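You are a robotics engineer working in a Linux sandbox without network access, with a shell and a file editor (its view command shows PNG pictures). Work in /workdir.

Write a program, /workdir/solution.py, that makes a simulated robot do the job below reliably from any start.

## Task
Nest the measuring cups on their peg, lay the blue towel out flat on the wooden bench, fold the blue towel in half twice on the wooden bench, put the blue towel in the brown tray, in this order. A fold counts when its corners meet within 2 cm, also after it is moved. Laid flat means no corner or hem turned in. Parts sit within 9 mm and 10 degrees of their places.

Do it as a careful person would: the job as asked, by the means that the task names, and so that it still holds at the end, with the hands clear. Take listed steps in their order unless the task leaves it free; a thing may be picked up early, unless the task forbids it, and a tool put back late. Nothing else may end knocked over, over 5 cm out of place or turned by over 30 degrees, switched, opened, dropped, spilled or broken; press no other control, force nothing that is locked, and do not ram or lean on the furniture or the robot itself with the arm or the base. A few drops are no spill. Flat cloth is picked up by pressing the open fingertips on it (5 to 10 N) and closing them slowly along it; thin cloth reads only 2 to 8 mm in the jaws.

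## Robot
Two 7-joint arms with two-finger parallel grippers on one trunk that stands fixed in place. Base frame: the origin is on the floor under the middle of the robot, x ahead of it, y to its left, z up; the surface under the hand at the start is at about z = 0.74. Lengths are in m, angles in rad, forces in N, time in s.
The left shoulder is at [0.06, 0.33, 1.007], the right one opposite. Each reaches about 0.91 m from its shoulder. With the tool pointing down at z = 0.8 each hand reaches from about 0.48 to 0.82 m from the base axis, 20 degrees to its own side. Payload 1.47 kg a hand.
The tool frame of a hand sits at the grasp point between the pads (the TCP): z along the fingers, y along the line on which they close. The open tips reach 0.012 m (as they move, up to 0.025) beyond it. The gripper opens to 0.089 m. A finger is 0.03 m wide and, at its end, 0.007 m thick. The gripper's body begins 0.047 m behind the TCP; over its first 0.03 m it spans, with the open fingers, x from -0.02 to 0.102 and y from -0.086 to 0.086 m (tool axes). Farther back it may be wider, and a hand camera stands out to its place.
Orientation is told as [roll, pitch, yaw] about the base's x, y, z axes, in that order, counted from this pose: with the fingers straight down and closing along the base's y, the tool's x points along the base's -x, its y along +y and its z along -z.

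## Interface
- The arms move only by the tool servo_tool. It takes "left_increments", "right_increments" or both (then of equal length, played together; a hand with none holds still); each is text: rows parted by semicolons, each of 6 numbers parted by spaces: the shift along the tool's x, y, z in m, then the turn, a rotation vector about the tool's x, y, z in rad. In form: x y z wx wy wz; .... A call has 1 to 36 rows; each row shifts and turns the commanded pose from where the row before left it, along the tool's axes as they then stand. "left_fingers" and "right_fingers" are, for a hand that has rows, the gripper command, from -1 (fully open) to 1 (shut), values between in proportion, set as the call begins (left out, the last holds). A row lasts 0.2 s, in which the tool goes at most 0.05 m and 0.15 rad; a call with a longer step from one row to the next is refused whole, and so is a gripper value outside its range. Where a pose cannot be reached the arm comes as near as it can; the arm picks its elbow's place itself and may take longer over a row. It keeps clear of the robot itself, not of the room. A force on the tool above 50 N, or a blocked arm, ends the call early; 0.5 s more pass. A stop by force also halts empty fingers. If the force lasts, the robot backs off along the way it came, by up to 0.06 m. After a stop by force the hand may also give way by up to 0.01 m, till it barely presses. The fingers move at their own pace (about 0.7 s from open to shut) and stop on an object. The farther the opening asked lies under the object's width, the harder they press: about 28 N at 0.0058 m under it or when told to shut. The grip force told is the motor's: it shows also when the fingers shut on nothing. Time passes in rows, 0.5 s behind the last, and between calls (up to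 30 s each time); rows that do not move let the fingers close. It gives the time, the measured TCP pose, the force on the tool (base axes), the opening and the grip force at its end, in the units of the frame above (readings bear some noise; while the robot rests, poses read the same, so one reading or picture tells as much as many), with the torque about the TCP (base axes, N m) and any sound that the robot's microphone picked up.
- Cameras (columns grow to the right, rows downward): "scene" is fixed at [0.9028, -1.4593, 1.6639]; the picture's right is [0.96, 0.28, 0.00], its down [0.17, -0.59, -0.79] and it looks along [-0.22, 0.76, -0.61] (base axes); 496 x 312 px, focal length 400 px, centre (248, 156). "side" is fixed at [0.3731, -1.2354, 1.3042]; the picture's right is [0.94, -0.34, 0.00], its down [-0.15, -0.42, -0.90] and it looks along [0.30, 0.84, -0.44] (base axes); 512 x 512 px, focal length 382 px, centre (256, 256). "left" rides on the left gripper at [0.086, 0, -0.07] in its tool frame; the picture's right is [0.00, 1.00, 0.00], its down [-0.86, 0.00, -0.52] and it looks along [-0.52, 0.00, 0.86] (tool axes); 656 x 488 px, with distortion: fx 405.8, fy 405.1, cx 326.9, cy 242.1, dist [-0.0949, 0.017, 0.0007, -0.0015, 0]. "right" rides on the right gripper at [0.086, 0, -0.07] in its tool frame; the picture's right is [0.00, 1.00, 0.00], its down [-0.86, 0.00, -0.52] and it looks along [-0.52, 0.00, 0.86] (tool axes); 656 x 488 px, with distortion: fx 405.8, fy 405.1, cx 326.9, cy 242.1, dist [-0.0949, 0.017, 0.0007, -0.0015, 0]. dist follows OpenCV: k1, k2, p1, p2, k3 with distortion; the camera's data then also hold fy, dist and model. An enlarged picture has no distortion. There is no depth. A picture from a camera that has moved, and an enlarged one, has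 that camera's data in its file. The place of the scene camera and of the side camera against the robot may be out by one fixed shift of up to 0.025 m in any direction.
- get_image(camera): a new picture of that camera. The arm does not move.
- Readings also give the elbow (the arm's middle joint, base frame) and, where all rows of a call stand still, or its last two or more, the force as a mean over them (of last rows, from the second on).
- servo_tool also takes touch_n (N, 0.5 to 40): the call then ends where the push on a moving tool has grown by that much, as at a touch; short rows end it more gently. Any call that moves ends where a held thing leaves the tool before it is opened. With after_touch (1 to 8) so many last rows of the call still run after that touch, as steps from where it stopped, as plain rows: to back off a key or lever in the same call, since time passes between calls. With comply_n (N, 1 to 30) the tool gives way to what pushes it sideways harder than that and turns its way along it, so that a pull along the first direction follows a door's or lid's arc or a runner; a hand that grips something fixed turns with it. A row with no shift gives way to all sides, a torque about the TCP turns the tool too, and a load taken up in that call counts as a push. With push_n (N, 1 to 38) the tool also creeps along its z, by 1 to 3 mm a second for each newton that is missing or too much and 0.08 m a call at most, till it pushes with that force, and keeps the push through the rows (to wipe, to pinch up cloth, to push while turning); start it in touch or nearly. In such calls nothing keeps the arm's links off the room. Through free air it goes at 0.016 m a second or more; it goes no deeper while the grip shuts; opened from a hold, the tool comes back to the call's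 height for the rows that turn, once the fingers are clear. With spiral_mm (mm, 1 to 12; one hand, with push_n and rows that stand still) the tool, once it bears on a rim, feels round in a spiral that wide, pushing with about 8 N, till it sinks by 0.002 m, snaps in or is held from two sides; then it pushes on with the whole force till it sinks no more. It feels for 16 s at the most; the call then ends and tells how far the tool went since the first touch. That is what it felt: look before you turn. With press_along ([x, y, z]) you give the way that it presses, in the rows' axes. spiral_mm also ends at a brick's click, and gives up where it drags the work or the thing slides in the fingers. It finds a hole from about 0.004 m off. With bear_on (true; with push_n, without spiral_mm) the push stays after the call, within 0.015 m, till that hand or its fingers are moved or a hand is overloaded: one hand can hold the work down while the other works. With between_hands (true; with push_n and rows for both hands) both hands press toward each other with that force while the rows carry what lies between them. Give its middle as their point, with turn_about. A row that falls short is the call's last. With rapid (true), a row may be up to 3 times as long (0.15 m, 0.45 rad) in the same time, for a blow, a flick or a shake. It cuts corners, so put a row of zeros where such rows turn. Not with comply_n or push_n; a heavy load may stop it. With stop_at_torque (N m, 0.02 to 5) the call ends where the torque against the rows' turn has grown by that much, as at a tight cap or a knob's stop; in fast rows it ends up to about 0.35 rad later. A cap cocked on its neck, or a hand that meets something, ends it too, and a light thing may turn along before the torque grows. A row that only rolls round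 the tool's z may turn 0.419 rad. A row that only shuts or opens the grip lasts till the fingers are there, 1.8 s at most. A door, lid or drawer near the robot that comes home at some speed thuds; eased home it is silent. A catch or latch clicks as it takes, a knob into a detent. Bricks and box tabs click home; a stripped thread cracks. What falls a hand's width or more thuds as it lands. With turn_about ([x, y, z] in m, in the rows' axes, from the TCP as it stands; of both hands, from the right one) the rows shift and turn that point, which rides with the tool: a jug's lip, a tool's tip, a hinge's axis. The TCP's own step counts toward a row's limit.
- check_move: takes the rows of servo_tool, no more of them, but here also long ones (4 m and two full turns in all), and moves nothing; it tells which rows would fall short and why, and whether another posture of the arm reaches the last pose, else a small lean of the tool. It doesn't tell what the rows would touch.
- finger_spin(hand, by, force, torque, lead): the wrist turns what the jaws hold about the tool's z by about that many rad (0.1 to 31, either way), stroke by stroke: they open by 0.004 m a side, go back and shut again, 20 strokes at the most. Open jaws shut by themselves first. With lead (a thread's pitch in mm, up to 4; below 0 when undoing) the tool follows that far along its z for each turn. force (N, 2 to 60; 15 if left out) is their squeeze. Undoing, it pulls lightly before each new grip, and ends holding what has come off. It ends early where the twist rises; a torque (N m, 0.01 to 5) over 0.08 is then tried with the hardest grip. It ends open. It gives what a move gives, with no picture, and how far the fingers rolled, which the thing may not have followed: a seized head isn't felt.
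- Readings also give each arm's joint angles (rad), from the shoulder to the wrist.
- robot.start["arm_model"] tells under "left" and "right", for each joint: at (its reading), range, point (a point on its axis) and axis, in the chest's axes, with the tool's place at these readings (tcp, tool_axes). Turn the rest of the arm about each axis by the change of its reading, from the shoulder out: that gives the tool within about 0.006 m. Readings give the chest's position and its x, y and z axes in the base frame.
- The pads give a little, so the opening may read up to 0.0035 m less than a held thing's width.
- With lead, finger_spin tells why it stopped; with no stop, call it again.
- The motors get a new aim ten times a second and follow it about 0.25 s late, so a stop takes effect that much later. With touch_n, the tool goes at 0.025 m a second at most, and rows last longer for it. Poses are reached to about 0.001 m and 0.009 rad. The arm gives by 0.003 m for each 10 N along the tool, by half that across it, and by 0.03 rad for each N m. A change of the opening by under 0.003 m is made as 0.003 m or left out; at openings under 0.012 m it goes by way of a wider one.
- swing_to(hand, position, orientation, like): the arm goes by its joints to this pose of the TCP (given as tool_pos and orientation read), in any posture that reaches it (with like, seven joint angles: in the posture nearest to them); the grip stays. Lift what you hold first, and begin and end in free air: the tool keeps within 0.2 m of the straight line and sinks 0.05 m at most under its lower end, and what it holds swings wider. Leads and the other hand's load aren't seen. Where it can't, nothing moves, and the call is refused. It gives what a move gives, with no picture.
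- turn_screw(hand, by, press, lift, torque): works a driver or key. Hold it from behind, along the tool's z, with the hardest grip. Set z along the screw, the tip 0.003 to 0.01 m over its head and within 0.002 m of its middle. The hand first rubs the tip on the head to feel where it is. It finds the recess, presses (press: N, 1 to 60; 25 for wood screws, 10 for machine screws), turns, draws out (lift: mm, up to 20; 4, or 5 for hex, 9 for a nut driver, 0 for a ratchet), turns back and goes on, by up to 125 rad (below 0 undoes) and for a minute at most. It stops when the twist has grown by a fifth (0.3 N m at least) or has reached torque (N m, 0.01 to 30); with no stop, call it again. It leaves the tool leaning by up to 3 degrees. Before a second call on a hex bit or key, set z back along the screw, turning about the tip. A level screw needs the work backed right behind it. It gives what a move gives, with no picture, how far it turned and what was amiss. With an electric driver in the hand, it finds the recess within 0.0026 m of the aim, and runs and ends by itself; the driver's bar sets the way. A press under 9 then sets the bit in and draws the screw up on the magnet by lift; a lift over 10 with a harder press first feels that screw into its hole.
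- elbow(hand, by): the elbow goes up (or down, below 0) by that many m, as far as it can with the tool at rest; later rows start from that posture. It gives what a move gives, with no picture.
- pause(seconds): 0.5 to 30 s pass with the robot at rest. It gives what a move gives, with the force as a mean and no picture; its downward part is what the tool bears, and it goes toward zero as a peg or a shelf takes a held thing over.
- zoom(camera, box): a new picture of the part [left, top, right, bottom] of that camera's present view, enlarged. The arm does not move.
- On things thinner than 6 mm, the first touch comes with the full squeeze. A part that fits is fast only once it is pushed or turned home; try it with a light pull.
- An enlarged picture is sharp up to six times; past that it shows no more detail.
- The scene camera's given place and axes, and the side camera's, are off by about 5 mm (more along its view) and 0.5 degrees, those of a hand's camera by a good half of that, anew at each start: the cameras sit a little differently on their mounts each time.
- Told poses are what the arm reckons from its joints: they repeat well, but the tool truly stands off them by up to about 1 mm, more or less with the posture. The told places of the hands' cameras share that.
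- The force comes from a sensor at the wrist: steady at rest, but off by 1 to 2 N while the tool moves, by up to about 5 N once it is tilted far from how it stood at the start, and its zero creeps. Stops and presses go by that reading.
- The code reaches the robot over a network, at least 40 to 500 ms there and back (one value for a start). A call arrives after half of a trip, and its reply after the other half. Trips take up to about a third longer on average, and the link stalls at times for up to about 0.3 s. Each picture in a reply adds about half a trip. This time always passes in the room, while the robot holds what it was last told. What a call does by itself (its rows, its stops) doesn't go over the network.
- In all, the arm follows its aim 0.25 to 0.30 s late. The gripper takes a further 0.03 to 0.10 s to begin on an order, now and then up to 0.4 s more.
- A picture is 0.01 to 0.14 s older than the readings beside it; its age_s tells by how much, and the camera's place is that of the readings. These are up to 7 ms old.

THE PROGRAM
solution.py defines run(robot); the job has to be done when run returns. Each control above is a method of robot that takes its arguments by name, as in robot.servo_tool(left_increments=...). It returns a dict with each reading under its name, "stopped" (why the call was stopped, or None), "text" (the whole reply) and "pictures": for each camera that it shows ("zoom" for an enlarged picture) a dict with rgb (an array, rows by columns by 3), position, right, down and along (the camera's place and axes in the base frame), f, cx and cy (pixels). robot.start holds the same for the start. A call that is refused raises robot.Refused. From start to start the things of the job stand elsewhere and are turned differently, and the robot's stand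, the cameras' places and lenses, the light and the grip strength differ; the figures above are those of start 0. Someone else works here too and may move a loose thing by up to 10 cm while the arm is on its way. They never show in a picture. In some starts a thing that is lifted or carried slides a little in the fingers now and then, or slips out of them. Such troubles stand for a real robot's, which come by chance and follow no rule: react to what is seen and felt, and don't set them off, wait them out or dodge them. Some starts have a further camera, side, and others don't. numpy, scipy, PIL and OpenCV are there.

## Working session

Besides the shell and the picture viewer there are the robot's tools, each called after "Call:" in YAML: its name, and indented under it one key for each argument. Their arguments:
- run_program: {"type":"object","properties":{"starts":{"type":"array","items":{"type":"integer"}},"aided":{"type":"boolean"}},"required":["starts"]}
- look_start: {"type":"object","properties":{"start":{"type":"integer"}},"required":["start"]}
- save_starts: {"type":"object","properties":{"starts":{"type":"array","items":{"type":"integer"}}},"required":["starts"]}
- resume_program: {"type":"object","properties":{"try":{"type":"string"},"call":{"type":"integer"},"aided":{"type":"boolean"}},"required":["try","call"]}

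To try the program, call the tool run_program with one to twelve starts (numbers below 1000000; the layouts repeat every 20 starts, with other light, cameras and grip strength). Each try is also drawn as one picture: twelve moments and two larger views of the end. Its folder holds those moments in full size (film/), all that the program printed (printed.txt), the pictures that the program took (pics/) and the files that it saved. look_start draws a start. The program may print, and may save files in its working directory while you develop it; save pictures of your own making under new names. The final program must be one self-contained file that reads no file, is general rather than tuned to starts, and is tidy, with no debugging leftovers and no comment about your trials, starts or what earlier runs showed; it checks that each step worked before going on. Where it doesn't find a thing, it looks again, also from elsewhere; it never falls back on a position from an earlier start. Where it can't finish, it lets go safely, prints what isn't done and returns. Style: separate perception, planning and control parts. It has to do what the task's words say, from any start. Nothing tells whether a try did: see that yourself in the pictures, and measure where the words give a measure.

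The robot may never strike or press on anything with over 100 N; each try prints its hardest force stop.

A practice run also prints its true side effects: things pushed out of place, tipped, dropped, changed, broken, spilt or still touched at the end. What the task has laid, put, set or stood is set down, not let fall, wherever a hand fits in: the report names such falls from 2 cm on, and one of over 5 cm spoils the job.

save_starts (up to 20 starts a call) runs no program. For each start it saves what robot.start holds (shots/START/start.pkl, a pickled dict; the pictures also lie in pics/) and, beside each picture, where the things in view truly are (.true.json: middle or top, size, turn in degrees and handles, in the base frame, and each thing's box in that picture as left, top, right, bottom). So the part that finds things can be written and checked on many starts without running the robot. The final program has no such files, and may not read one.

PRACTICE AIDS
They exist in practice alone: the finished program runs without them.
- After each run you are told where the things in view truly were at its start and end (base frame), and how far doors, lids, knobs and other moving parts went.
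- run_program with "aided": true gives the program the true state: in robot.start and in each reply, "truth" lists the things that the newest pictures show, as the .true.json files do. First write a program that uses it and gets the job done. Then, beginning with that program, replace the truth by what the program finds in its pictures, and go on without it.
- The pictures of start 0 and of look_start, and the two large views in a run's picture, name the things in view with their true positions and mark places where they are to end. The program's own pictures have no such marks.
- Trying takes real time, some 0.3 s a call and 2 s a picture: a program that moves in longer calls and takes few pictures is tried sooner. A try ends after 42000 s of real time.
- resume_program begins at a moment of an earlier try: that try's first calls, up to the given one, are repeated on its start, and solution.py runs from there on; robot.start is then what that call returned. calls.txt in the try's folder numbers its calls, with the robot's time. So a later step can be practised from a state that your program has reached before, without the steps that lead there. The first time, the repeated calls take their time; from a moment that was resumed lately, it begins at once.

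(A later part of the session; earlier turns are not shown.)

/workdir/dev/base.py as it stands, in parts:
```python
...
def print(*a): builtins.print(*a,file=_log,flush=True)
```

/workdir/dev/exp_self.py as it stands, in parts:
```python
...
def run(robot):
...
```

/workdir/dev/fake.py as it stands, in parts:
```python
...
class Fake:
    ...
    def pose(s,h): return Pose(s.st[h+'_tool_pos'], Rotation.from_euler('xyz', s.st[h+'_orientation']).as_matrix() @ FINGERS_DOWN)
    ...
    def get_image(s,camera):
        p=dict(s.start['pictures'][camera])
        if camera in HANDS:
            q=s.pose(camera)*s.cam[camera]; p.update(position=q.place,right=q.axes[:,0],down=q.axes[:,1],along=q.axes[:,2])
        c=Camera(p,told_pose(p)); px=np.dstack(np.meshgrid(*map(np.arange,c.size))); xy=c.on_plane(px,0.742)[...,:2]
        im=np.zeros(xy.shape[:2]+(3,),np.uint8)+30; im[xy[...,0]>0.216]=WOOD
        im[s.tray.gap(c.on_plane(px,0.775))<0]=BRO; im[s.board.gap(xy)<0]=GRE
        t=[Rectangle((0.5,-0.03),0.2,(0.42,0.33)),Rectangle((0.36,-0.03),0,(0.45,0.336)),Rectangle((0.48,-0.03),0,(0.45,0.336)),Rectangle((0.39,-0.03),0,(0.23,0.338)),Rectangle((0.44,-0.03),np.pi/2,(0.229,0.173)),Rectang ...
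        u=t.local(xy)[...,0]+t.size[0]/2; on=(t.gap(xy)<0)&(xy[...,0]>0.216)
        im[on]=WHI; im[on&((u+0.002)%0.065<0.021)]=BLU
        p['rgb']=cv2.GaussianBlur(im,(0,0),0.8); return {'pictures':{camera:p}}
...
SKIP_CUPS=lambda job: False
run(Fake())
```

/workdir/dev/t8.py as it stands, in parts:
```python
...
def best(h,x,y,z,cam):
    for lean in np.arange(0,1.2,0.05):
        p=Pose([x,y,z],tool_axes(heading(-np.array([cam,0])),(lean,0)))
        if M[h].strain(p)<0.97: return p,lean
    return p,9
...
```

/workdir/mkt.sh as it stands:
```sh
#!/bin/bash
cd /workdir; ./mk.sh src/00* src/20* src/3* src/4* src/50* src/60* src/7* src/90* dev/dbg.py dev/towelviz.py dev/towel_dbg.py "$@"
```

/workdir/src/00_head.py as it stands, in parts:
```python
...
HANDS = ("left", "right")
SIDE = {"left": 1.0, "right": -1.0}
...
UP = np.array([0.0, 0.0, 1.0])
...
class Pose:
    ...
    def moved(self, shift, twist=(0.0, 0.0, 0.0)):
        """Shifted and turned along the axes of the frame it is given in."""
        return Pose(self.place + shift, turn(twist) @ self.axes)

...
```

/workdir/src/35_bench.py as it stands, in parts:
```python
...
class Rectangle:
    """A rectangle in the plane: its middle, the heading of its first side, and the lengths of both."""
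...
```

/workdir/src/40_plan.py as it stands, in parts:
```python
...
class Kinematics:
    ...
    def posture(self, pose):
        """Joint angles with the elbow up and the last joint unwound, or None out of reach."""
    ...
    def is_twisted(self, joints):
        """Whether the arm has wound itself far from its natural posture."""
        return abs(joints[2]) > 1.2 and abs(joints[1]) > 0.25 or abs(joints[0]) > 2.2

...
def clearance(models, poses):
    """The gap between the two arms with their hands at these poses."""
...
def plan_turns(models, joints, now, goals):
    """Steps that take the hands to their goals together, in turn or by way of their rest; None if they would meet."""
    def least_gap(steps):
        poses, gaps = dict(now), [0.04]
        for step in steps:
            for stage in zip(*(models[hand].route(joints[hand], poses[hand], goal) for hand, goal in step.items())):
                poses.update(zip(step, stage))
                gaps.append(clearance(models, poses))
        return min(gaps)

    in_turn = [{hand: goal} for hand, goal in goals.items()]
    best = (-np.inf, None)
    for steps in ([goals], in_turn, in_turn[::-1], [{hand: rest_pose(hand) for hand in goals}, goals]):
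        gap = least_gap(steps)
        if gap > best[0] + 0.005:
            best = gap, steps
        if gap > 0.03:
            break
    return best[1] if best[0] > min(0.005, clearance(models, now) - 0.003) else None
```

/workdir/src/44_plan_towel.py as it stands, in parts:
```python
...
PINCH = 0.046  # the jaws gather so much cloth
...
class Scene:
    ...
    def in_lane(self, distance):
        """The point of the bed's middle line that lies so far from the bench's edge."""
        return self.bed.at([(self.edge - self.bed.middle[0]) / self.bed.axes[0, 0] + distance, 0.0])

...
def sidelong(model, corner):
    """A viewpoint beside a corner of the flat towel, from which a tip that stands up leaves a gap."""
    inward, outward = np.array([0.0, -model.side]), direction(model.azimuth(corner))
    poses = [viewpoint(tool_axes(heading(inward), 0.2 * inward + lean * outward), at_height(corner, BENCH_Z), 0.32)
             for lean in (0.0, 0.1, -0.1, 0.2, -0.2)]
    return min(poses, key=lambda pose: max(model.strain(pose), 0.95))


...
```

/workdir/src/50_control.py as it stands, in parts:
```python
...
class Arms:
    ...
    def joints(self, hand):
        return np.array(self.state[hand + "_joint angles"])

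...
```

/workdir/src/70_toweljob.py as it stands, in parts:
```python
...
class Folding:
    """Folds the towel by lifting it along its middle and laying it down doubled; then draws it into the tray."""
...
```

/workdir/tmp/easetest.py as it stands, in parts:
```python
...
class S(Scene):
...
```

```bash
cd /workdir && python3 - <<'E'
def sub(path, old, new, count=1):
    s=open(path).read(); assert s.count(old)==count, (path, old, s.count(old)); open(path,'w').write(s.replace(old,new))
P='src/40_plan.py'
sub(P,"abs(joints[1]) > 0.25 or abs(joints[0]) > 2.2","abs(joints[1]) > 0.25 or abs(joints[0]) > 2.2 or abs(joints[1]) > 1.35")
sub(P,"    return best[1] if best[0] > min(0.005, clearance(models, now) - 0.003) else None","    return best[1] if best[0] > min(0.005, clearance(models, now) - 0.003, clearance(models, {**now, **goals}) - 0.015) else None")
sub('dev/fake.py',"Rectangle(s.tray.middle,0.05,(0.232,0.177))]","Rectangle(s.tray.middle,0.05+np.pi*(FAKE_TOP<0),(0.232,0.177))]")
sub('dev/fake.py',"Rectangle((0.44,-0.03),np.pi/2,(0.229,0.173))","Rectangle((0.44,-0.03),np.pi/2*FAKE_TOP,(0.229,0.173))")
sub('dev/fake.py',"run(Fake())","FAKE_TOP=int(sys.argv[1]) if sys.argv[1:] else 1\nrun(Fake())")
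E
grep -h '^#' runs/04[012]_*/log.txt | grep -o 'q\[[^]]*\]' | tr -d 'q[]' | awk '{v=$2<0?-$2:$2; h[int(v*10+0.5)]++} END{for(k=8;k<22;k++) printf "%.1f:%d ", k/10, h[k]; print ""}'
cat > tmp/turntest.py <<'E'
exec(open('/workdir/tmp/easetest.py').read().split('for edge in')[0])
for edge,y in ((0.216,-0.09),(0.216,0.04),(0.266,-0.05),(0.266,-0.114),(0.266,-0.165)):
  for top in (1,-1):
    sc=S(edge,y,0.0)
    pair=Folding.pair(np.array([sc.in_lane(0.28),sc.in_lane(0.055)])[::top],(0.013,0.03)[::top],(-top,top),(PINCH,0.085)[::top])
    now={h:sidelong(models[h],sc.in_lane(0.055)+[0,SIDE[h]*0.168]) for h in HANDS}
    goals={h:next(p for p in pair if p.hand==h).pose.moved(0.11*UP) for h in ('right','left')}
    steps=plan_turns(models,{h:models[h].posture(now[h]) for h in HANDS},now,goals)
    print(edge,y,top,'%.3f'%clearance(models,goals),steps and [list(s) for s in steps])
E
python3 tmp/turntest.py; ./mkt.sh dev/empty.py; python3 dev/fake.py 1; python3 dev/fake.py -1
```

```text
0.8:2593 0.9:1720 1.0:1122 1.1:770 1.2:646 1.3:162 1.4:29 1.5:4 1.6:3 1.7:2 1.8:0 1.9:0 2.0:0 2.1:0 
0.216 -0.09 1 0.028 [['right', 'left']]
0.216 -0.09 -1 0.007 [['right', 'left']]
0.216 0.04 1 0.015 [['right', 'left']]
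0.216 0.04 -1 0.026 [['right', 'left']]
0.266 -0.05 1 0.021 [['right', 'left']]
0.266 -0.05 -1 0.007 [['right', 'left']]
0.266 -0.114 1 0.028 [['right', 'left']]
0.266 -0.114 -1 -0.005 [['right', 'left']]
0.266 -0.165 1 0.028 [['right', 'left']]
0.266 -0.165 -1 -0.015 [['right', 'left']]
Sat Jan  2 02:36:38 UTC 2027
The job is done.
The job is done.
```

```bash
cd /workdir && sed -i 's/abs(joints\[1\]) > 1.35/abs(joints[1]) > 1.45/' src/40_plan.py && ./mkt.sh dev/empty.py && python3 dev/fake.py -1 && rm -rf src_bak_044 && cp -r src src_bak_044 && du -sh runs && df -h /workdir | tail -1
```

```text
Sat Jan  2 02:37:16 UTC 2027
The job is done.
2.3G	runs
/dev/vda        252G  3.9G   78G   5% /
```

Call:
run_program:
  starts: [76,77,78,79,80,81,82,83,84,85,86,87]
  aided: true

```text
start 76: the program ran to its end; ended at 611 s after 328 calls; force stops 0; side effects: none; picture: runs/044_start76/film.png
truly, at the start (base frame, m): teal measuring cup middle [0.387, 0.201, 0.784], turned -85.0 degrees; yellow measuring cup middle [0.345, 0.385, 0.769], turned 96.0 degrees; pink measuring cup middle [0.532, 0.234, 0.772], turned -175.0 degrees; orange measuring cup middle [0.681, 0.248, 0.76], turned -126.0 degrees; white measuring cup middle [0.527, 0.399, 0.772], turned 124.0 degrees; blue towel middle [0.455, -0.13, 0.76], its own corners [[0.576, -0.191, 0.741], [0.46, -0.075, 0.747], [0.5, -0.073, 0.761], [0.346, -0.253, 0.741]], 31% lying open; wooden bench top [0.615, -0.11, 0.74], turned -90.0 degrees; linen tray top [0.414, -0.437, 0.746], turned -101.0 degrees; cup board middle [0.478, 0.268, 0.746], turned -85.0 degrees
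truly, at the end (base frame, m): teal measuring cup middle [0.387, 0.201, 0.784], turned -85.0 degrees; yellow measuring cup middle [0.383, 0.201, 0.777], turned -84.0 degrees; pink measuring cup middle [0.379, 0.2, 0.782], turned -85.0 degrees; orange measuring cup middle [0.376, 0.201, 0.787], turned -84.0 degrees; white measuring cup middle [0.373, 0.2, 0.792], turned -85.0 degrees; blue towel middle [0.406, -0.435, 0.75], its own corners [[0.315, -0.335, 0.749], [0.314, -0.34, 0.747], [0.315, -0.342, 0.758], [0.326, -0.354, 0.75]], 26% lying open; wooden bench top [0.615, -0.11, 0.74], turned -90.0 degrees; linen tray top [0.414, -0.437, 0.746], turned -101.0 degrees; brown tray middle [0.414, -0.437, 0.757], turned -101.0 degrees; cup board middle [0.478, 0.268, 0.746], turned -85.0 degrees
The job is done.

start 77: the program ran to its end; ended at 576 s after 308 calls; force stops 0; side effects: none; picture: runs/044_start77/film.png
truly, at the start (base frame, m): teal measuring cup middle [0.36, 0.23, 0.784], turned -88.0 degrees; yellow measuring cup middle [0.313, 0.419, 0.772], turned 177.0 degrees; pink measuring cup middle [0.506, 0.255, 0.772], turned -178.0 degrees; orange measuring cup middle [0.678, 0.184, 0.759], turned 119.0 degrees; white measuring cup middle [0.534, 0.395, 0.772], turned 119.0 degrees; blue towel middle [0.43, -0.077, 0.76], its own corners [[0.519, -0.158, 0.741], [0.462, -0.01, 0.754], [0.48, -0.031, 0.764], [0.326, -0.169, 0.741]], 28% lying open; wooden bench top [0.615, -0.11, 0.74], turned -90.0 degrees; linen tray top [0.429, -0.434, 0.746], turned -106.0 degrees; cup board middle [0.454, 0.292, 0.746], turned -88.0 degrees
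truly, at the end (base frame, m): teal measuring cup middle [0.36, 0.23, 0.784], turned -88.0 degrees; yellow measuring cup middle [0.355, 0.23, 0.777], turned -88.0 degrees; pink measuring cup middle [0.352, 0.229, 0.782], turned -87.0 degrees; orange measuring cup middle [0.349, 0.229, 0.787], turned -88.0 degrees; white measuring cup middle [0.346, 0.23, 0.792], turned -88.0 degrees; blue towel middle [0.422, -0.428, 0.749], its own corners [[0.337, -0.324, 0.75], [0.337, -0.326, 0.747], [0.336, -0.327, 0.755], [0.339, -0.322, 0.751]], 26% lying open; wooden bench top [0.615, -0.11, 0.74], turned -90.0 degrees; linen tray top [0.429, -0.434, 0.746], turned -106.0 degrees; brown tray middle [0.429, -0.434, 0.757], turned -106.0 degrees; cup board middle [0.454, 0.292, 0.746], turned -88.0 degrees
The job is done.

start 78: the program ran to its end; ended at 479 s after 266 calls; force stops 0; side effects: none; picture: runs/044_start78/film.png
truly, at the start (base frame, m): teal measuring cup middle [0.338, 0.207, 0.784], turned -90.0 degrees; yellow measuring cup middle [0.345, 0.406, 0.765], turned -131.0 degrees; pink measuring cup middle [0.485, 0.227, 0.772], turned -180.0 degrees; orange measuring cup middle [0.701, 0.2, 0.76], turned 76.0 degrees; white measuring cup middle [0.582, 0.383, 0.772], turned 138.0 degrees; blue towel middle [0.382, -0.082, 0.761], its own corners [[0.464, -0.185, 0.751], [0.416, -0.026, 0.741], [0.464, -0.032, 0.767], [0.289, -0.173, 0.741]], 29% lying open; wooden bench top [0.615, -0.11, 0.74], turned -90.0 degrees; linen tray top [0.434, -0.418, 0.746], turned -78.0 degrees; cup board middle [0.435, 0.265, 0.746], turned -90.0 degrees; brown tray middle [0.434, -0.418, 0.757], turned -78.0 degrees
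truly, at the end (base frame, m): teal measuring cup middle [0.338, 0.207, 0.784], turned -90.0 degrees; yellow measuring cup middle [0.334, 0.207, 0.777], turned -90.0 degrees; pink measuring cup middle [0.331, 0.206, 0.782], turned -89.0 degrees; orange measuring cup middle [0.327, 0.206, 0.787], turned -90.0 degrees; white measuring cup middle [0.325, 0.206, 0.792], turned -90.0 degrees; blue towel middle [0.436, -0.414, 0.751], its own corners [[0.527, -0.318, 0.762], [0.527, -0.316, 0.76], [0.521, -0.31, 0.763], [0.494, -0.344, 0.752]], 26% lying open; wooden bench top [0.615, -0.11, 0.74], turned -90.0 degrees; linen tray top [0.434, -0.418, 0.746], turned -78.0 degrees; brown tray middle [0.434, -0.418, 0.757], turned -78.0 degrees; cup board middle [0.435, 0.265, 0.746], turned -90.0 degrees
The job is done.

start 79: the program ran to its end; ended at 1194 s after 558 calls; force stops 0; side effects: none; picture: runs/044_start79/film.png
truly, at the start (base frame, m): teal measuring cup middle [0.388, 0.235, 0.784], turned -119.0 degrees; yellow measuring cup middle [0.391, 0.443, 0.762], turned 175.0 degrees; pink measuring cup middle [0.543, 0.263, 0.772], turned -176.0 degrees; orange measuring cup middle [0.665, 0.171, 0.772], turned -21.0 degrees; white measuring cup middle [0.566, 0.443, 0.772], turned 170.0 degrees; blue towel middle [0.486, -0.116, 0.762], its own corners [[0.607, -0.145, 0.747], [0.479, -0.038, 0.747], [0.506, -0.052, 0.77], [0.472, -0.264, 0.741]], 26% lying open; wooden bench top [0.665, -0.06, 0.74], turned -90.0 degrees; linen tray top [0.468, -0.441, 0.746], turned -108.0 degrees; cup board middle [0.49, 0.297, 0.746], turned -86.0 degrees
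truly, at the end (base frame, m): teal measuring cup middle [0.388, 0.235, 0.784], turned -119.0 degrees; yellow measuring cup middle [0.385, 0.237, 0.777], turned -119.0 degrees; pink measuring cup middle [0.381, 0.239, 0.782], turned -119.0 degrees; orange measuring cup middle [0.379, 0.24, 0.787], turned -119.0 degrees; white measuring cup middle [0.376, 0.241, 0.792], turned -119.0 degrees; blue towel middle [0.584, -0.06, 0.751], its own corners [[0.632, -0.238, 0.741], [0.601, 0.054, 0.741], [0.485, 0.107, 0.744], [0.438, -0.183, 0.741]], 39% lying open; wooden bench top [0.665, -0.06, 0.74], turned -90.0 degrees; linen tray top [0.468, -0.441, 0.746], turned -108.0 degrees; brown tray middle [0.468, -0.441, 0.757], turned -108.0 degrees; cup board middle [0.49, 0.297, 0.746], turned -86.0 degrees
Broke off: RuntimeError('time cap')
Not done: put the towel in the tray.

start 80: the program ran to its end; ended at 1182 s after 487 calls; force stops 0; side effects: none; picture: runs/044_start80/film.png
truly, at the start (base frame, m): teal measuring cup middle [0.438, 0.175, 0.784], turned -91.0 degrees; yellow measuring cup middle [0.403, 0.353, 0.772], turned -114.0 degrees; pink measuring cup middle [0.585, 0.193, 0.772], turned 179.0 degrees; orange measuring cup middle [0.678, 0.066, 0.756], turned 1.0 degrees; white measuring cup middle [0.668, 0.331, 0.772], turned 101.0 degrees; blue towel middle [0.412, -0.174, 0.765], its own corners [[0.49, -0.258, 0.741], [0.449, -0.118, 0.76], [0.411, -0.122, 0.815], [0.359, -0.29, 0.742]], 22% lying open; wooden bench top [0.665, -0.16, 0.74], turned -90.0 degrees; linen tray top [0.472, -0.551, 0.746], turned -80.0 degrees; cup board middle [0.535, 0.232, 0.746], turned -91.0 degrees
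truly, at the end (base frame, m): teal measuring cup middle [0.438, 0.175, 0.784], turned -91.0 degrees; yellow measuring cup middle [0.434, 0.175, 0.777], turned -91.0 degrees; pink measuring cup middle [0.43, 0.175, 0.782], turned -91.0 degrees; orange measuring cup middle [0.427, 0.176, 0.787], turned -91.0 degrees; white measuring cup middle [0.425, 0.176, 0.792], turned -91.0 degrees; blue towel middle [0.42, -0.191, 0.748], its own corners [[0.441, 0.001, 0.741], [0.517, -0.323, 0.743], [0.313, -0.266, 0.741], [0.449, -0.052, 0.741]], 50% lying open; wooden bench top [0.665, -0.16, 0.74], turned -90.0 degrees; linen tray top [0.472, -0.551, 0.746], turned -80.0 degrees; brown tray middle [0.472, -0.551, 0.757], turned -80.0 degrees; cup board middle [0.535, 0.232, 0.746], turned -91.0 degrees
Broke off: RuntimeError('time cap')
Not done: lay the towel flat, fold the towel in half, fold it in half again, put the towel in the tray.

start 81: the program ran to its end; ended at 966 s after 510 calls; force stops 0; side effects: none; picture: runs/044_start81/film.png
truly, at the start (base frame, m): teal measuring cup middle [0.376, 0.246, 0.784], turned -93.0 degrees; yellow measuring cup middle [0.342, 0.414, 0.774], turned -36.0 degrees; pink measuring cup middle [0.528, 0.246, 0.772], turned -163.0 degrees; orange measuring cup middle [0.742, 0.291, 0.76], turned 142.0 degrees; white measuring cup middle [0.555, 0.413, 0.772], turned -145.0 degrees; blue towel middle [0.448, -0.02, 0.759], its own corners [[0.518, -0.127, 0.741], [0.47, 0.037, 0.741], [0.515, 0.026, 0.761], [0.332, -0.106, 0.742]], 29% lying open; wooden bench top [0.665, -0.06, 0.74], turned -90.0 degrees; linen tray top [0.459, -0.417, 0.746], turned -103.0 degrees; cup board middle [0.475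, 0.299, 0.746], turned -93.0 degrees; brown tray middle [0.459, -0.417, 0.757], turned -103.0 degrees
truly, at the end (base frame, m): teal measuring cup middle [0.376, 0.246, 0.784], turned -93.0 degrees; yellow measuring cup middle [0.371, 0.246, 0.777], turned -93.0 degrees; pink measuring cup middle [0.368, 0.245, 0.782], turned -92.0 degrees; orange measuring cup middle [0.365, 0.246, 0.787], turned -93.0 degrees; white measuring cup middle [0.362, 0.245, 0.792], turned -93.0 degrees; blue towel middle [0.455, -0.416, 0.75], its own corners [[0.366, -0.318, 0.754], [0.369, -0.311, 0.749], [0.367, -0.313, 0.748], [0.365, -0.321, 0.747]], 26% lying open; wooden bench top [0.665, -0.06, 0.74], turned -90.0 degrees; linen tray top [0.459, -0.417, 0.746], turned -103.0 degrees; brown tray middle [0.459, -0.417, 0.757], turned -103.0 degrees; cup board middle [0.475, 0.299, 0.746], turned -93.0 degrees
The job is done.

start 82: the program ran to its end; ended at 810 s after 439 calls; force stops 0; side effects: none; picture: runs/044_start82/film.png
truly, at the start (base frame, m): teal measuring cup middle [0.344, 0.186, 0.784], turned -90.0 degrees; yellow measuring cup middle [0.354, 0.348, 0.772], turned 158.0 degrees; pink measuring cup middle [0.49, 0.205, 0.772], turned -180.0 degrees; orange measuring cup middle [0.602, 0.197, 0.772], turned 23.0 degrees; white measuring cup middle [0.57, 0.346, 0.772], turned 124.0 degrees; blue towel middle [0.403, -0.055, 0.761], its own corners [[0.498, -0.135, 0.741], [0.423, 0.003, 0.752], [0.448, -0.009, 0.762], [0.335, -0.171, 0.742]], 27% lying open; wooden bench top [0.615, -0.11, 0.74], turned -90.0 degrees; linen tray top [0.424, -0.418, 0.746], turned -94.0 degrees; cup board middle [0.44, 0.244, 0.746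], turned -90.0 degrees
truly, at the end (base frame, m): teal measuring cup middle [0.343, 0.186, 0.784], turned -90.0 degrees; yellow measuring cup middle [0.339, 0.184, 0.777], turned -90.0 degrees; pink measuring cup middle [0.336, 0.186, 0.782], turned -90.0 degrees; orange measuring cup middle [0.332, 0.186, 0.787], turned -90.0 degrees; white measuring cup middle [0.33, 0.186, 0.792], turned -90.0 degrees; blue towel middle [0.422, -0.414, 0.749], its own corners [[0.531, -0.337, 0.752], [0.531, -0.332, 0.75], [0.53, -0.332, 0.749], [0.526, -0.334, 0.747]], 26% lying open; wooden bench top [0.615, -0.11, 0.74], turned -90.0 degrees; linen tray top [0.424, -0.418, 0.746], turned -94.0 degrees; brown tray middle [0.424, -0.418, 0.757], turned -94.0 degrees; cup board middle [0.44, 0.244, 0.746], turned -90.0 degrees
The job is done.

start 83: the program ran to its end; ended at 1204 s after 551 calls; force stops 0; side effects: none; picture: runs/044_start83/film.png
truly, at the start (base frame, m): teal measuring cup middle [0.407, 0.135, 0.784], turned -15.0 degrees; yellow measuring cup middle [0.497, 0.399, 0.768], turned 101.0 degrees; pink measuring cup middle [0.535, 0.226, 0.772], turned -180.0 degrees; orange measuring cup middle [0.712, 0.135, 0.756], turned 69.0 degrees; white measuring cup middle [0.661, 0.321, 0.772], turned 21.0 degrees; blue towel middle [0.475, -0.034, 0.759], its own corners [[0.553, -0.141, 0.741], [0.515, 0.031, 0.741], [0.579, 0.072, 0.76], [0.318, -0.08, 0.741]], 33% lying open; wooden bench top [0.665, -0.11, 0.74], turned -90.0 degrees; linen tray top [0.472, -0.387, 0.746], turned -108.0 degrees; cup board middle [0.485, 0.265, 0.746], turned -90.0 degrees
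truly, at the end (base frame, m): teal measuring cup middle [0.407, 0.135, 0.784], turned -15.0 degrees; yellow measuring cup middle [0.406, 0.131, 0.777], turned -15.0 degrees; pink measuring cup middle [0.404, 0.128, 0.782], turned -15.0 degrees; orange measuring cup middle [0.404, 0.125, 0.787], turned -15.0 degrees; white measuring cup middle [0.403, 0.122, 0.792], turned -15.0 degrees; blue towel middle [0.462, -0.39, 0.75], its own corners [[0.376, -0.284, 0.755], [0.382, -0.284, 0.754], [0.386, -0.279, 0.748], [0.379, -0.288, 0.747]], 26% lying open; wooden bench top [0.665, -0.11, 0.74], turned -90.0 degrees; linen tray top [0.468, -0.395, 0.746], turned -108.0 degrees; brown tray middle [0.468, -0.395, 0.757], turned -108.0 degrees; cup board middle [0.485, 0.265, 0.746], turned -90.0 degrees
The job is done.

start 84: the program ran to its end; ended at 597 s after 300 calls; force stops 0; side effects: none; picture: runs/044_start84/film.png
truly, at the start (base frame, m): teal measuring cup middle [0.352, 0.195, 0.784], turned -29.0 degrees; yellow measuring cup middle [0.383, 0.382, 0.772], turned 137.0 degrees; pink measuring cup middle [0.511, 0.243, 0.772], turned 173.0 degrees; orange measuring cup middle [0.641, 0.104, 0.757], turned 31.0 degrees; white measuring cup middle [0.627, 0.388, 0.772], turned 152.0 degrees; blue towel middle [0.422, -0.187, 0.761], its own corners [[0.538, -0.233, 0.743], [0.421, -0.116, 0.759], [0.437, -0.127, 0.774], [0.382, -0.307, 0.761]], 26% lying open; wooden bench top [0.615, -0.11, 0.74], turned -90.0 degrees; linen tray top [0.398, -0.419, 0.746], turned -80.0 degrees; cup board middle [0.466, 0.288, 0.746], turned -97.0 degrees; brown tray middle [0.398, -0.419, 0.757], turned -80.0 degrees
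truly, at the end (base frame, m): teal measuring cup middle [0.352, 0.195, 0.784], turned -29.0 degrees; yellow measuring cup middle [0.349, 0.191, 0.777], turned -29.0 degrees; pink measuring cup middle [0.348, 0.187, 0.782], turned -29.0 degrees; orange measuring cup middle [0.346, 0.186, 0.787], turned -29.0 degrees; white measuring cup middle [0.344, 0.183, 0.792], turned -29.0 degrees; blue towel middle [0.398, -0.416, 0.749], its own corners [[0.491, -0.319, 0.753], [0.483, -0.312, 0.755], [0.482, -0.309, 0.747], [0.488, -0.322, 0.747]], 27% lying open; wooden bench top [0.615, -0.11, 0.74], turned -90.0 degrees; linen tray top [0.398, -0.418, 0.746], turned -80.0 degrees; brown tray middle [0.398, -0.418, 0.757], turned -80.0 degrees; cup board middle [0.466, 0.288, 0.746], turned -97.0 degrees
The job is done.

start 85: the program ran to its end; ended at 737 s after 332 calls; force stops 0; side effects: none; picture: runs/044_start85/film.png
truly, at the start (base frame, m): teal measuring cup middle [0.367, 0.225, 0.784], turned -28.0 degrees; yellow measuring cup middle [0.421, 0.469, 0.772], turned 180.0 degrees; pink measuring cup middle [0.514, 0.297, 0.772], turned 175.0 degrees; orange measuring cup middle [0.704, 0.246, 0.757], turned 71.0 degrees; white measuring cup middle [0.582, 0.455, 0.772], turned 111.0 degrees; blue towel middle [0.445, -0.039, 0.761], its own corners [[0.532, -0.133, 0.741], [0.459, 0.015, 0.741], [0.516, 0.082, 0.755], [0.341, -0.14, 0.741]], 29% lying open; wooden bench top [0.615, -0.06, 0.74], turned -90.0 degrees; linen tray top [0.395, -0.432, 0.746], turned -91.0 degrees; cup board middle [0.468, 0.34, 0.746], turned -95.0 degrees
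truly, at the end (base frame, m): teal measuring cup middle [0.367, 0.225, 0.784], turned -28.0 degrees; yellow measuring cup middle [0.365, 0.22, 0.777], turned -28.0 degrees; pink measuring cup middle [0.364, 0.217, 0.782], turned -28.0 degrees; orange measuring cup middle [0.362, 0.215, 0.787], turned -28.0 degrees; white measuring cup middle [0.36, 0.212, 0.792], turned -30.0 degrees; blue towel middle [0.399, -0.431, 0.749], its own corners [[0.504, -0.35, 0.752], [0.502, -0.344, 0.751], [0.503, -0.345, 0.749], [0.503, -0.351, 0.747]], 27% lying open; wooden bench top [0.615, -0.06, 0.74], turned -90.0 degrees; linen tray top [0.395, -0.432, 0.746], turned -91.0 degrees; brown tray middle [0.395, -0.432, 0.757], turned -91.0 degrees; cup board middle [0.468, 0.34, 0.746], turned -95.0 degrees
The job is done.

start 86: the program ran to its end; ended at 827 s after 390 calls; force stops 0; side effects: none; picture: runs/044_start86/film.png
truly, at the start (base frame, m): teal measuring cup middle [0.335, 0.226, 0.784], turned -100.0 degrees; yellow measuring cup middle [0.357, 0.465, 0.764], turned 147.0 degrees; pink measuring cup middle [0.499, 0.286, 0.772], turned -178.0 degrees; orange measuring cup middle [0.682, 0.187, 0.757], turned 66.0 degrees; white measuring cup middle [0.595, 0.387, 0.772], turned -168.0 degrees; blue towel middle [0.434, -0.12, 0.762], its own corners [[0.552, -0.184, 0.741], [0.424, -0.073, 0.741], [0.46, -0.072, 0.774], [0.405, -0.251, 0.742]], 26% lying open; wooden bench top [0.615, -0.06, 0.74], turned -90.0 degrees; linen tray top [0.427, -0.435, 0.746], turned -88.0 degrees; cup board middle [0.448, 0.323, 0.746], turned -88.0 degrees; brown tray middle [0.427, -0.435, 0.757], turned -88.0 degrees
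truly, at the end (base frame, m): teal measuring cup middle [0.335, 0.226, 0.784], turned -100.0 degrees; yellow measuring cup middle [0.332, 0.227, 0.777], turned -100.0 degrees; pink measuring cup middle [0.328, 0.228, 0.782], turned -100.0 degrees; orange measuring cup middle [0.325, 0.229, 0.787], turned -99.0 degrees; white measuring cup middle [0.322, 0.229, 0.792], turned -100.0 degrees; blue towel middle [0.434, -0.439, 0.75], its own corners [[0.546, -0.364, 0.754], [0.542, -0.362, 0.75], [0.54, -0.353, 0.75], [0.534, -0.356, 0.748]], 26% lying open; wooden bench top [0.615, -0.06, 0.74], turned -90.0 degrees; linen tray top [0.427, -0.435, 0.746], turned -88.0 degrees; brown tray middle [0.427, -0.435, 0.757], turned -88.0 degrees; cup board middle [0.448, 0.323, 0.746], turned -88.0 degrees
The job is done.

start 87: the program ran to its end; ended at 521 s after 268 calls; force stops 0; side effects: none; picture: runs/044_start87/film.png
truly, at the start (base frame, m): teal measuring cup middle [0.349, 0.186, 0.784], turned -88.0 degrees; yellow measuring cup middle [0.309, 0.345, 0.772], turned 79.0 degrees; pink measuring cup middle [0.494, 0.211, 0.772], turned -178.0 degrees; orange measuring cup middle [0.645, 0.116, 0.765], turned -14.0 degrees; white measuring cup middle [0.565, 0.346, 0.772], turned 81.0 degrees; blue towel middle [0.412, -0.041, 0.763], its own corners [[0.502, -0.13, 0.741], [0.436, 0.02, 0.756], [0.459, 0.0, 0.789], [0.355, -0.161, 0.741]], 24% lying open; wooden bench top [0.615, -0.11, 0.74], turned -90.0 degrees; linen tray top [0.434, -0.468, 0.746], turned -91.0 degrees; cup board middle [0.443, 0.248, 0.746], turned -88.0 degrees
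truly, at the end (base frame, m): teal measuring cup middle [0.349, 0.186, 0.784], turned -88.0 degrees; yellow measuring cup middle [0.345, 0.186, 0.777], turned -88.0 degrees; pink measuring cup middle [0.341, 0.185, 0.782], turned -88.0 degrees; orange measuring cup middle [0.338, 0.185, 0.787], turned -88.0 degrees; white measuring cup middle [0.335, 0.185, 0.792], turned -88.0 degrees; blue towel middle [0.435, -0.472, 0.75], its own corners [[0.543, -0.391, 0.752], [0.537, -0.386, 0.754], [0.538, -0.382, 0.749], [0.538, -0.393, 0.747]], 26% lying open; wooden bench top [0.615, -0.11, 0.74], turned -90.0 degrees; linen tray top [0.434, -0.468, 0.746], turned -91.0 degrees; brown tray middle [0.434, -0.468, 0.757], turned -91.0 degrees; cup board middle [0.443, 0.248, 0.746], turned -88.0 degrees
The job is done.
```

```bash
cd /workdir; cat tmp/seq.py; for s in 76 77 78 79 80 81 82 83 84 85 86 87; do echo "== $s"; grep -E '^(ATTEMPT|ERR|RESULT|  TOP|  SWING|  SCOOP|  CLOSED|  CLASP|CUPS)' runs/044_start$s/log.txt | sed -e 's/pairs.*max4/max4/' -e 's/, /,/g' | cut -c1-150; done
```

```text
import sys,glob,re,numpy as np,ast
for d in sorted(sum((glob.glob(f'runs/{r}_start*') for r in sys.argv[1:]),[])):
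    out=[];on=False
    for l in open(d+'/log.txt'):
        if l.startswith('#'): continue
        if l.startswith('ATTEMPT'): out.append('\n  A'+l.split()[1]); on=True
        if not on: continue
        if l.startswith('LOOK'): out.append('%.0f'%(100*float(re.search(r'area ([\d.]+)',l).group(1))))
        if l.startswith('ACTION'):
            w=l.split()
            if w[1]=='fold1': on=False; out.append('FOLD'); continue
            out.append({'smooth':'s','hem':'H','edge':'E','blind':'B','trail':'TRAIL'}.get(w[1],w[1]))
        if 'PINCH' in l:
            v=[float(x)*1000 for x in re.findall(r"': ([\d.]+)",l)]; out[-1]+='(%s)'%','.join('%.0f'%x if x>0.7 else 'X' for x in v)
    print('==',d[5:],' '.join(out))
== 76
CUPS True
ATTEMPT 0 lane -0.081 width 0.433 [ 0.478 -0.071] 0.0
  SWING [9. 9. 9. 9.] front -2.0 back 23.0
ERR fold1 max4 337 flat4 337 top 0.747 [[-2,-169,0],[-2,-165,2],[4,168,4],[-1,168,0]]
RESULT 1 -> 2 t=508 blue short [9,10] tray 0.00
  TOP left 0.00 right 1.08 cue 1 type 1 skew 2.0 call 273
  CLOSED 0.0042
  CLASP 0.0046
  SWING [-16. -15. -15. -15.] front -22.0 back -17.0
ERR fold2 max4 19 flat4 17 top 0.758 [[-6,-5,0],[4,-2,0],[-1,-2,17],[2,10,3]]
RESULT 2 -> 3 t=572 blue short [12] tray 0.00
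  SCOOP 0.0049
ERR tray max4 22 flat4 22 top 0.764 [[-3,8,8],[-4,3,6],[-3,1,17],[9,-11,9]]
RESULT 3 -> 4 t=607 blue short [10] tray 1.00
== 77
CUPS True
ATTEMPT 0 lane -0.060 width 0.448 [ 0.481 -0.04 ] 0.0
  SWING [1. 1. 1. 1.] front -10.0 back 6.0
ERR fold1 max4 339 flat4 339 top 0.751 [[1,-171,0],[3,-164,7],[1,168,10],[-4,168,0]]
RESULT 1 -> 2 t=474 blue short [8,11] tray 0.00
  TOP left 0.00 right 3.59 cue 1 type 1 skew 3.5 call 253
  CLOSED 0.0043
  CLASP 0.0043
  SWING [-13. -12. -12. -12.] front -28.0 back -3.0
ERR fold2 max4 12 flat4 7 top 0.757 [[-2,-2,2],[3,3,0],[2,-3,10],[-3,1,3]]
RESULT 2 -> 3 t=536 blue short [10] tray 0.00
  SCOOP 0.0043
ERR tray max4 8 flat4 6 top 0.762 [[0,1,9],[0,-1,6],[-1,-2,14],[2,3,10]]
RESULT 3 -> 4 t=572 blue short [8] tray 1.00
== 78
CUPS True
ATTEMPT 0 lane -0.068 width 0.415 [ 0.481 -0.068] 0.0
  SWING [12. 13. 13. 13.] front -9.0 back 22.0
ERR fold1 max4 339 flat4 339 top 0.746 [[3,-169,1],[0,-167,0],[-2,170,0],[-2,165,2]]
RESULT 1 -> 2 t=379 white short [4,9] tray 0.00
  TOP left 2.25 right 0.08 cue -1 type -1 skew -3.5 call 213
  CLOSED 0.004
  CLASP 0.0045
  SWING [-18. -18. -18. -18.] front -34.0 back -6.0
ERR fold2 max4 89 flat4 89 top 0.765 [[-7,18,4],[-14,16,2],[-24,13,0],[44,-46,1]]
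RESULT 2 -> 3 t=443 white short [16] tray 0.00
  SCOOP 0.0053
ERR tray max4 45 flat4 43 top 0.769 [[10,4,21],[10,6,19],[4,12,22],[-23,-22,11]]
RESULT 3 -> 4 t=476 white short [10] tray 1.00
== 79
CUPS True
ATTEMPT 0 lane -0.067 width 0.445 [ 0.532 -0.052] 0.0
  SWING [-5. -5. -5. -5.] front -41.0 back 36.0
ERR fold1 max4 342 flat4 342 top 0.754 [[-1,172,3],[1,164,13],[1,-170,6],[0,-164,5]]
RESULT 1 -> 2 t=932 blue short [8,6] tray 0.00
  TOP left 2.03 right 0.00 cue -1 type -1 skew -7.0 call 442
  CLOSED 0.004
  CLASP 0.0048
  SWING [2. 1. 2. 2.] front -25.0 back 44.0
ERR fold2 max4 13 flat4 9 top 0.757 [[-2,3,2],[5,-2,0],[-2,2,10],[-2,-3,7]]
RESULT 2 -> 3 t=1003 blue short [7] tray 0.00
  SCOOP 0.0048
ERR tray max4 34 flat4 34 top 0.77 [[0,10,8],[-3,5,6],[8,-22,16],[-7,8,19]]
RESULT 3 -> 0 t=1046 blue short [30] tray 0.89
ATTEMPT 1 lane -0.067 width 0.445 [ 0.532 -0.052] 0.0
== 80
CUPS True
ATTEMPT 0 lane -0.154 width 0.523 [ 0.532 -0.114] 0.0
== 81
CUPS True
ATTEMPT 0 lane -0.049 width 0.452 [ 0.532 -0.029] 0.0
  SWING [8. 8. 8. 8.] front -27.0 back 54.0
ERR fold1 max4 339 flat4 339 top 0.747 [[2,-168,1],[0,-166,0],[-2,171,0],[-1,164,2]]
RESULT 1 -> 2 t=378 white short [4,8] tray 0.00
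  TOP left 1.92 right 0.00 cue -1 type -1 skew -4.5 call 213
  CLOSED 0.004
  CLASP 0.0044
  SWING [-21. -21. -21. -21.] front -45.0 back 22.0
ERR fold2 max4 23 flat4 22 top 0.761 [[7,5,4],[1,1,3],[-15,-3,0],[8,-3,0]]
RESULT 2 -> 0 t=437 white short [20] tray 0.00
ATTEMPT 1 lane -0.049 width 0.452 [ 0.532 -0.029] 0.0
  SWING [-4. -4. -4. -4.] front -42.0 back 43.0
ERR fold1 max4 338 flat4 338 top 0.753 [[-2,168,3],[-3,167,0],[0,-170,0],[5,-165,12]]
RESULT 1 -> 2 t=853 white short [7,6] tray 0.00
  TOP left 0.00 right 2.29 cue 1 type 1 skew 3.0 call 448
  CLOSED 0.0028
  CLOSED 0.0044
  CLASP 0.004
  SWING [-11. -11. -11. -11.] front -51.0 back 42.0
ERR fold2 max4 16 flat4 16 top 0.76 [[1,1,7],[-6,0,1],[-4,-2,0],[10,1,0]]
RESULT 2 -> 3 t=929 white short [5] tray 0.00
  SCOOP 0.0044
ERR tray max4 11 flat4 11 top 0.762 [[-1,-2,13],[2,5,8],[0,3,7],[-2,-5,6]]
RESULT 3 -> 4 t=963 white short [8] tray 1.00
== 82
CUPS True
ATTEMPT 0 lane -0.088 width 0.414 [ 0.481 -0.088] 0.0
  SWING [8. 8. 8. 8.] front -6.0 back 26.0
ERR fold1 max4 339 flat4 339 top 0.747 [[1,-168,1],[-2,-166,0],[-1,171,0],[1,164,2]]
RESULT 1 -> 2 t=377 white short [4,8] tray 0.00
  TOP left 2.19 right 0.00 cue -1 type -1 skew -4.5 call 213
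  CLOSED 0.0036
  CLASP 0.002
  CLASP 0.0024
  CLASP 0.002
ERR fold2 max4 328 flat4 328 top 0.79 [[-2,-154,3],[-1,-161,2],[4,167,0],[-2,147,1]]
RESULT 2 -> 0 t=446 white short [30] tray 0.00
ATTEMPT 1 lane -0.088 width 0.414 [ 0.481 -0.088] 0.0
  SWING [7. 7. 7. 7.] front -11.0 back 27.0
ERR fold1 max4 338 flat4 338 top 0.747 [[1,-168,2],[-2,-167,1],[0,170,0],[0,166,2]]
RESULT 1 -> 2 t=706 white short [6,7] tray 0.00
  TOP left 1.47 right 0.00 cue -1 type -1 skew -2.5 call 384
  CLOSED 0.004
  CLASP 0.0048
  SWING [-20. -20. -20. -20.] front -28.0 back -10.0
ERR fold2 max4 10 flat4 10 top 0.754 [[2,1,5],[-1,3,3],[-3,2,2],[4,-5,0]]
RESULT 2 -> 3 t=775 white short [4] tray 0.00
  SCOOP 0.0044
ERR tray max4 8 flat4 6 top 0.761 [[1,-3,11],[1,2,9],[0,2,8],[-4,0,6]]
RESULT 3 -> 4 t=807 white short [7] tray 1.00
== 83
CUPS True
ATTEMPT 0 lane -0.160 width 0.403 [ 0.532 -0.16 ] 0.0
  SWING [-1. -1. -1. -1.] front -33.0 back 39.0
ERR fold1 max4 341 flat4 341 top 0.755 [[-1,170,4],[-2,164,2],[1,-171,4],[3,-162,14]]
RESULT 1 -> 2 t=1072 white short [5,6] tray 0.00
  TOP left 0.00 right 3.76 cue 1 type 1 skew 7.5 call 487
  CLOSED 0.0036
  CLASP 0.0076
  CLASP 0.0044
  SWING [0. 0. 0. 0.] front -28.0 back 47.0
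ERR fold2 max4 17 flat4 17 top 0.765 [[0,-8,7],[0,0,5],[-9,3,0],[8,4,0]]
RESULT 2 -> 3 t=1144 white short [10] tray 0.00
  SCOOP 0.0061
ERR tray max4 13 flat4 12 top 0.77 [[-4,0,13],[1,0,12],[6,5,7],[-2,-4,6]]
RESULT 3 -> 4 t=1182 white short [7] tray 1.00
== 84
CUPS True
ATTEMPT 0 lane -0.102 width 0.414 [ 0.481 -0.102] 0.0
  SWING [13. 13. 13. 13.] front -4.0 back 25.0
ERR fold1 max4 341 flat4 341 top 0.758 [[-2,-170,4],[-1,-166,2],[2,170,0],[1,166,2]]
RESULT 1 -> 2 t=464 white short [4,7] tray 0.00
  TOP left 1.18 right 0.00 cue -1 type -1 skew -4.0 call 239
  CLOSED 0.0048
  CLASP 0.0043
  SWING [-17. -17. -17. -17.] front -22.0 back -15.0
ERR fold2 max4 81 flat4 81 top 0.761 [[-8,19,4],[-16,13,5],[-19,10,0],[41,-44,1]]
RESULT 2 -> 3 t=545 white short [10] tray 0.00
  SCOOP 0.0036
ERR tray max4 15 flat4 13 top 0.762 [[5,-4,12],[-3,3,14],[-4,6,6],[2,-6,6]]
RESULT 3 -> 4 t=580 white short [12] tray 1.00
== 85
CUPS True
ATTEMPT 0 lane -0.091 width 0.453 [ 0.481 -0.071] 0.0
  SWING [3. 3. 3. 3.] front -12.0 back 19.0
ERR fold1 max4 337 flat4 337 top 0.747 [[3,-168,1],[0,-167,0],[-2,169,0],[-1,165,2]]
RESULT 1 -> 2 t=612 white short [3,7] tray 0.00
  TOP left 1.08 right 0.00 cue -1 type -1 skew -2.5 call 278
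  CLOSED 0.004
  CLASP 0.0047
  SWING [-26. -26. -26. -26.] front -47.0 back -11.0
ERR fold2 max4 12 flat4 11 top 0.758 [[2,1,5],[-5,-2,5],[-4,1,1],[6,0,0]]
RESULT 2 -> 3 t=691 white short [7] tray 0.00
  SCOOP 0.0044
ERR tray max4 8 flat4 7 top 0.762 [[1,-3,11],[-1,4,10],[0,3,8],[0,-4,6]]
RESULT 3 -> 4 t=732 white short [9] tray 1.00
== 86
CUPS True
ATTEMPT 0 lane -0.082 width 0.474 [ 0.481 -0.052] 0.0
  SWING [8. 8. 8. 8.] front -15.0 back 26.0
ERR fold1 max4 339 flat4 339 top 0.748 [[1,-169,1],[0,-166,0],[0,170,0],[-1,165,2]]
RESULT 1 -> 2 t=677 white short [7,10] tray 0.00
  TOP left 2.52 right 0.00 cue -1 type -1 skew -4.0 call 316
  CLOSED 0.0043
  CLASP 0.0047
  SWING [-11. -11. -11. -11.] front -32.0 back 7.0
ERR fold2 max4 19 flat4 19 top 0.759 [[4,6,6],[4,3,3],[-11,2,0],[4,-10,0]]
RESULT 2 -> 3 t=753 white short [16] tray 0.00
  SCOOP 0.0032
ERR tray max4 19 flat4 19 top 0.759 [[4,5,6],[4,2,3],[-11,2,0],[4,-10,0]]
RESULT 3 -> 3 t=782 white short [1] tray 0.00
  SCOOP 0.0047
ERR tray max4 16 flat4 14 top 0.768 [[6,-5,13],[2,-3,9],[0,6,9],[-6,3,7]]
RESULT 3 -> 4 t=822 white short [12] tray 1.00
== 87
CUPS True
ATTEMPT 0 lane -0.118 width 0.477 [ 0.481 -0.083] 0.0
  SWING [6. 6. 6. 6.] front -9.0 back 22.0
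ERR fold1 max4 342 flat4 342 top 0.749 [[-2,-170,1],[-1,-164,0],[2,172,0],[1,163,4]]
RESULT 1 -> 2 t=407 white short [9,7] tray 0.00
  TOP left 4.44 right 0.00 cue -1 type -1 skew -7.5 call 215
  CLOSED 0.0052
  CLASP 0.004
  SWING [-8. -8. -8. -8.] front -3.0 back -9.0
ERR fold2 max4 97 flat4 97 top 0.763 [[-9,22,4],[-15,18,5],[-20,17,0],[44,-56,0]]
RESULT 2 -> 3 t=481 white short [9] tray 0.00
  SCOOP 0.0044
ERR tray max4 11 flat4 11 top 0.761 [[4,-3,11],[-2,2,13],[-1,6,8],[-1,-5,6]]
RESULT 3 -> 4 t=517 white short [9] tray 0.97
```

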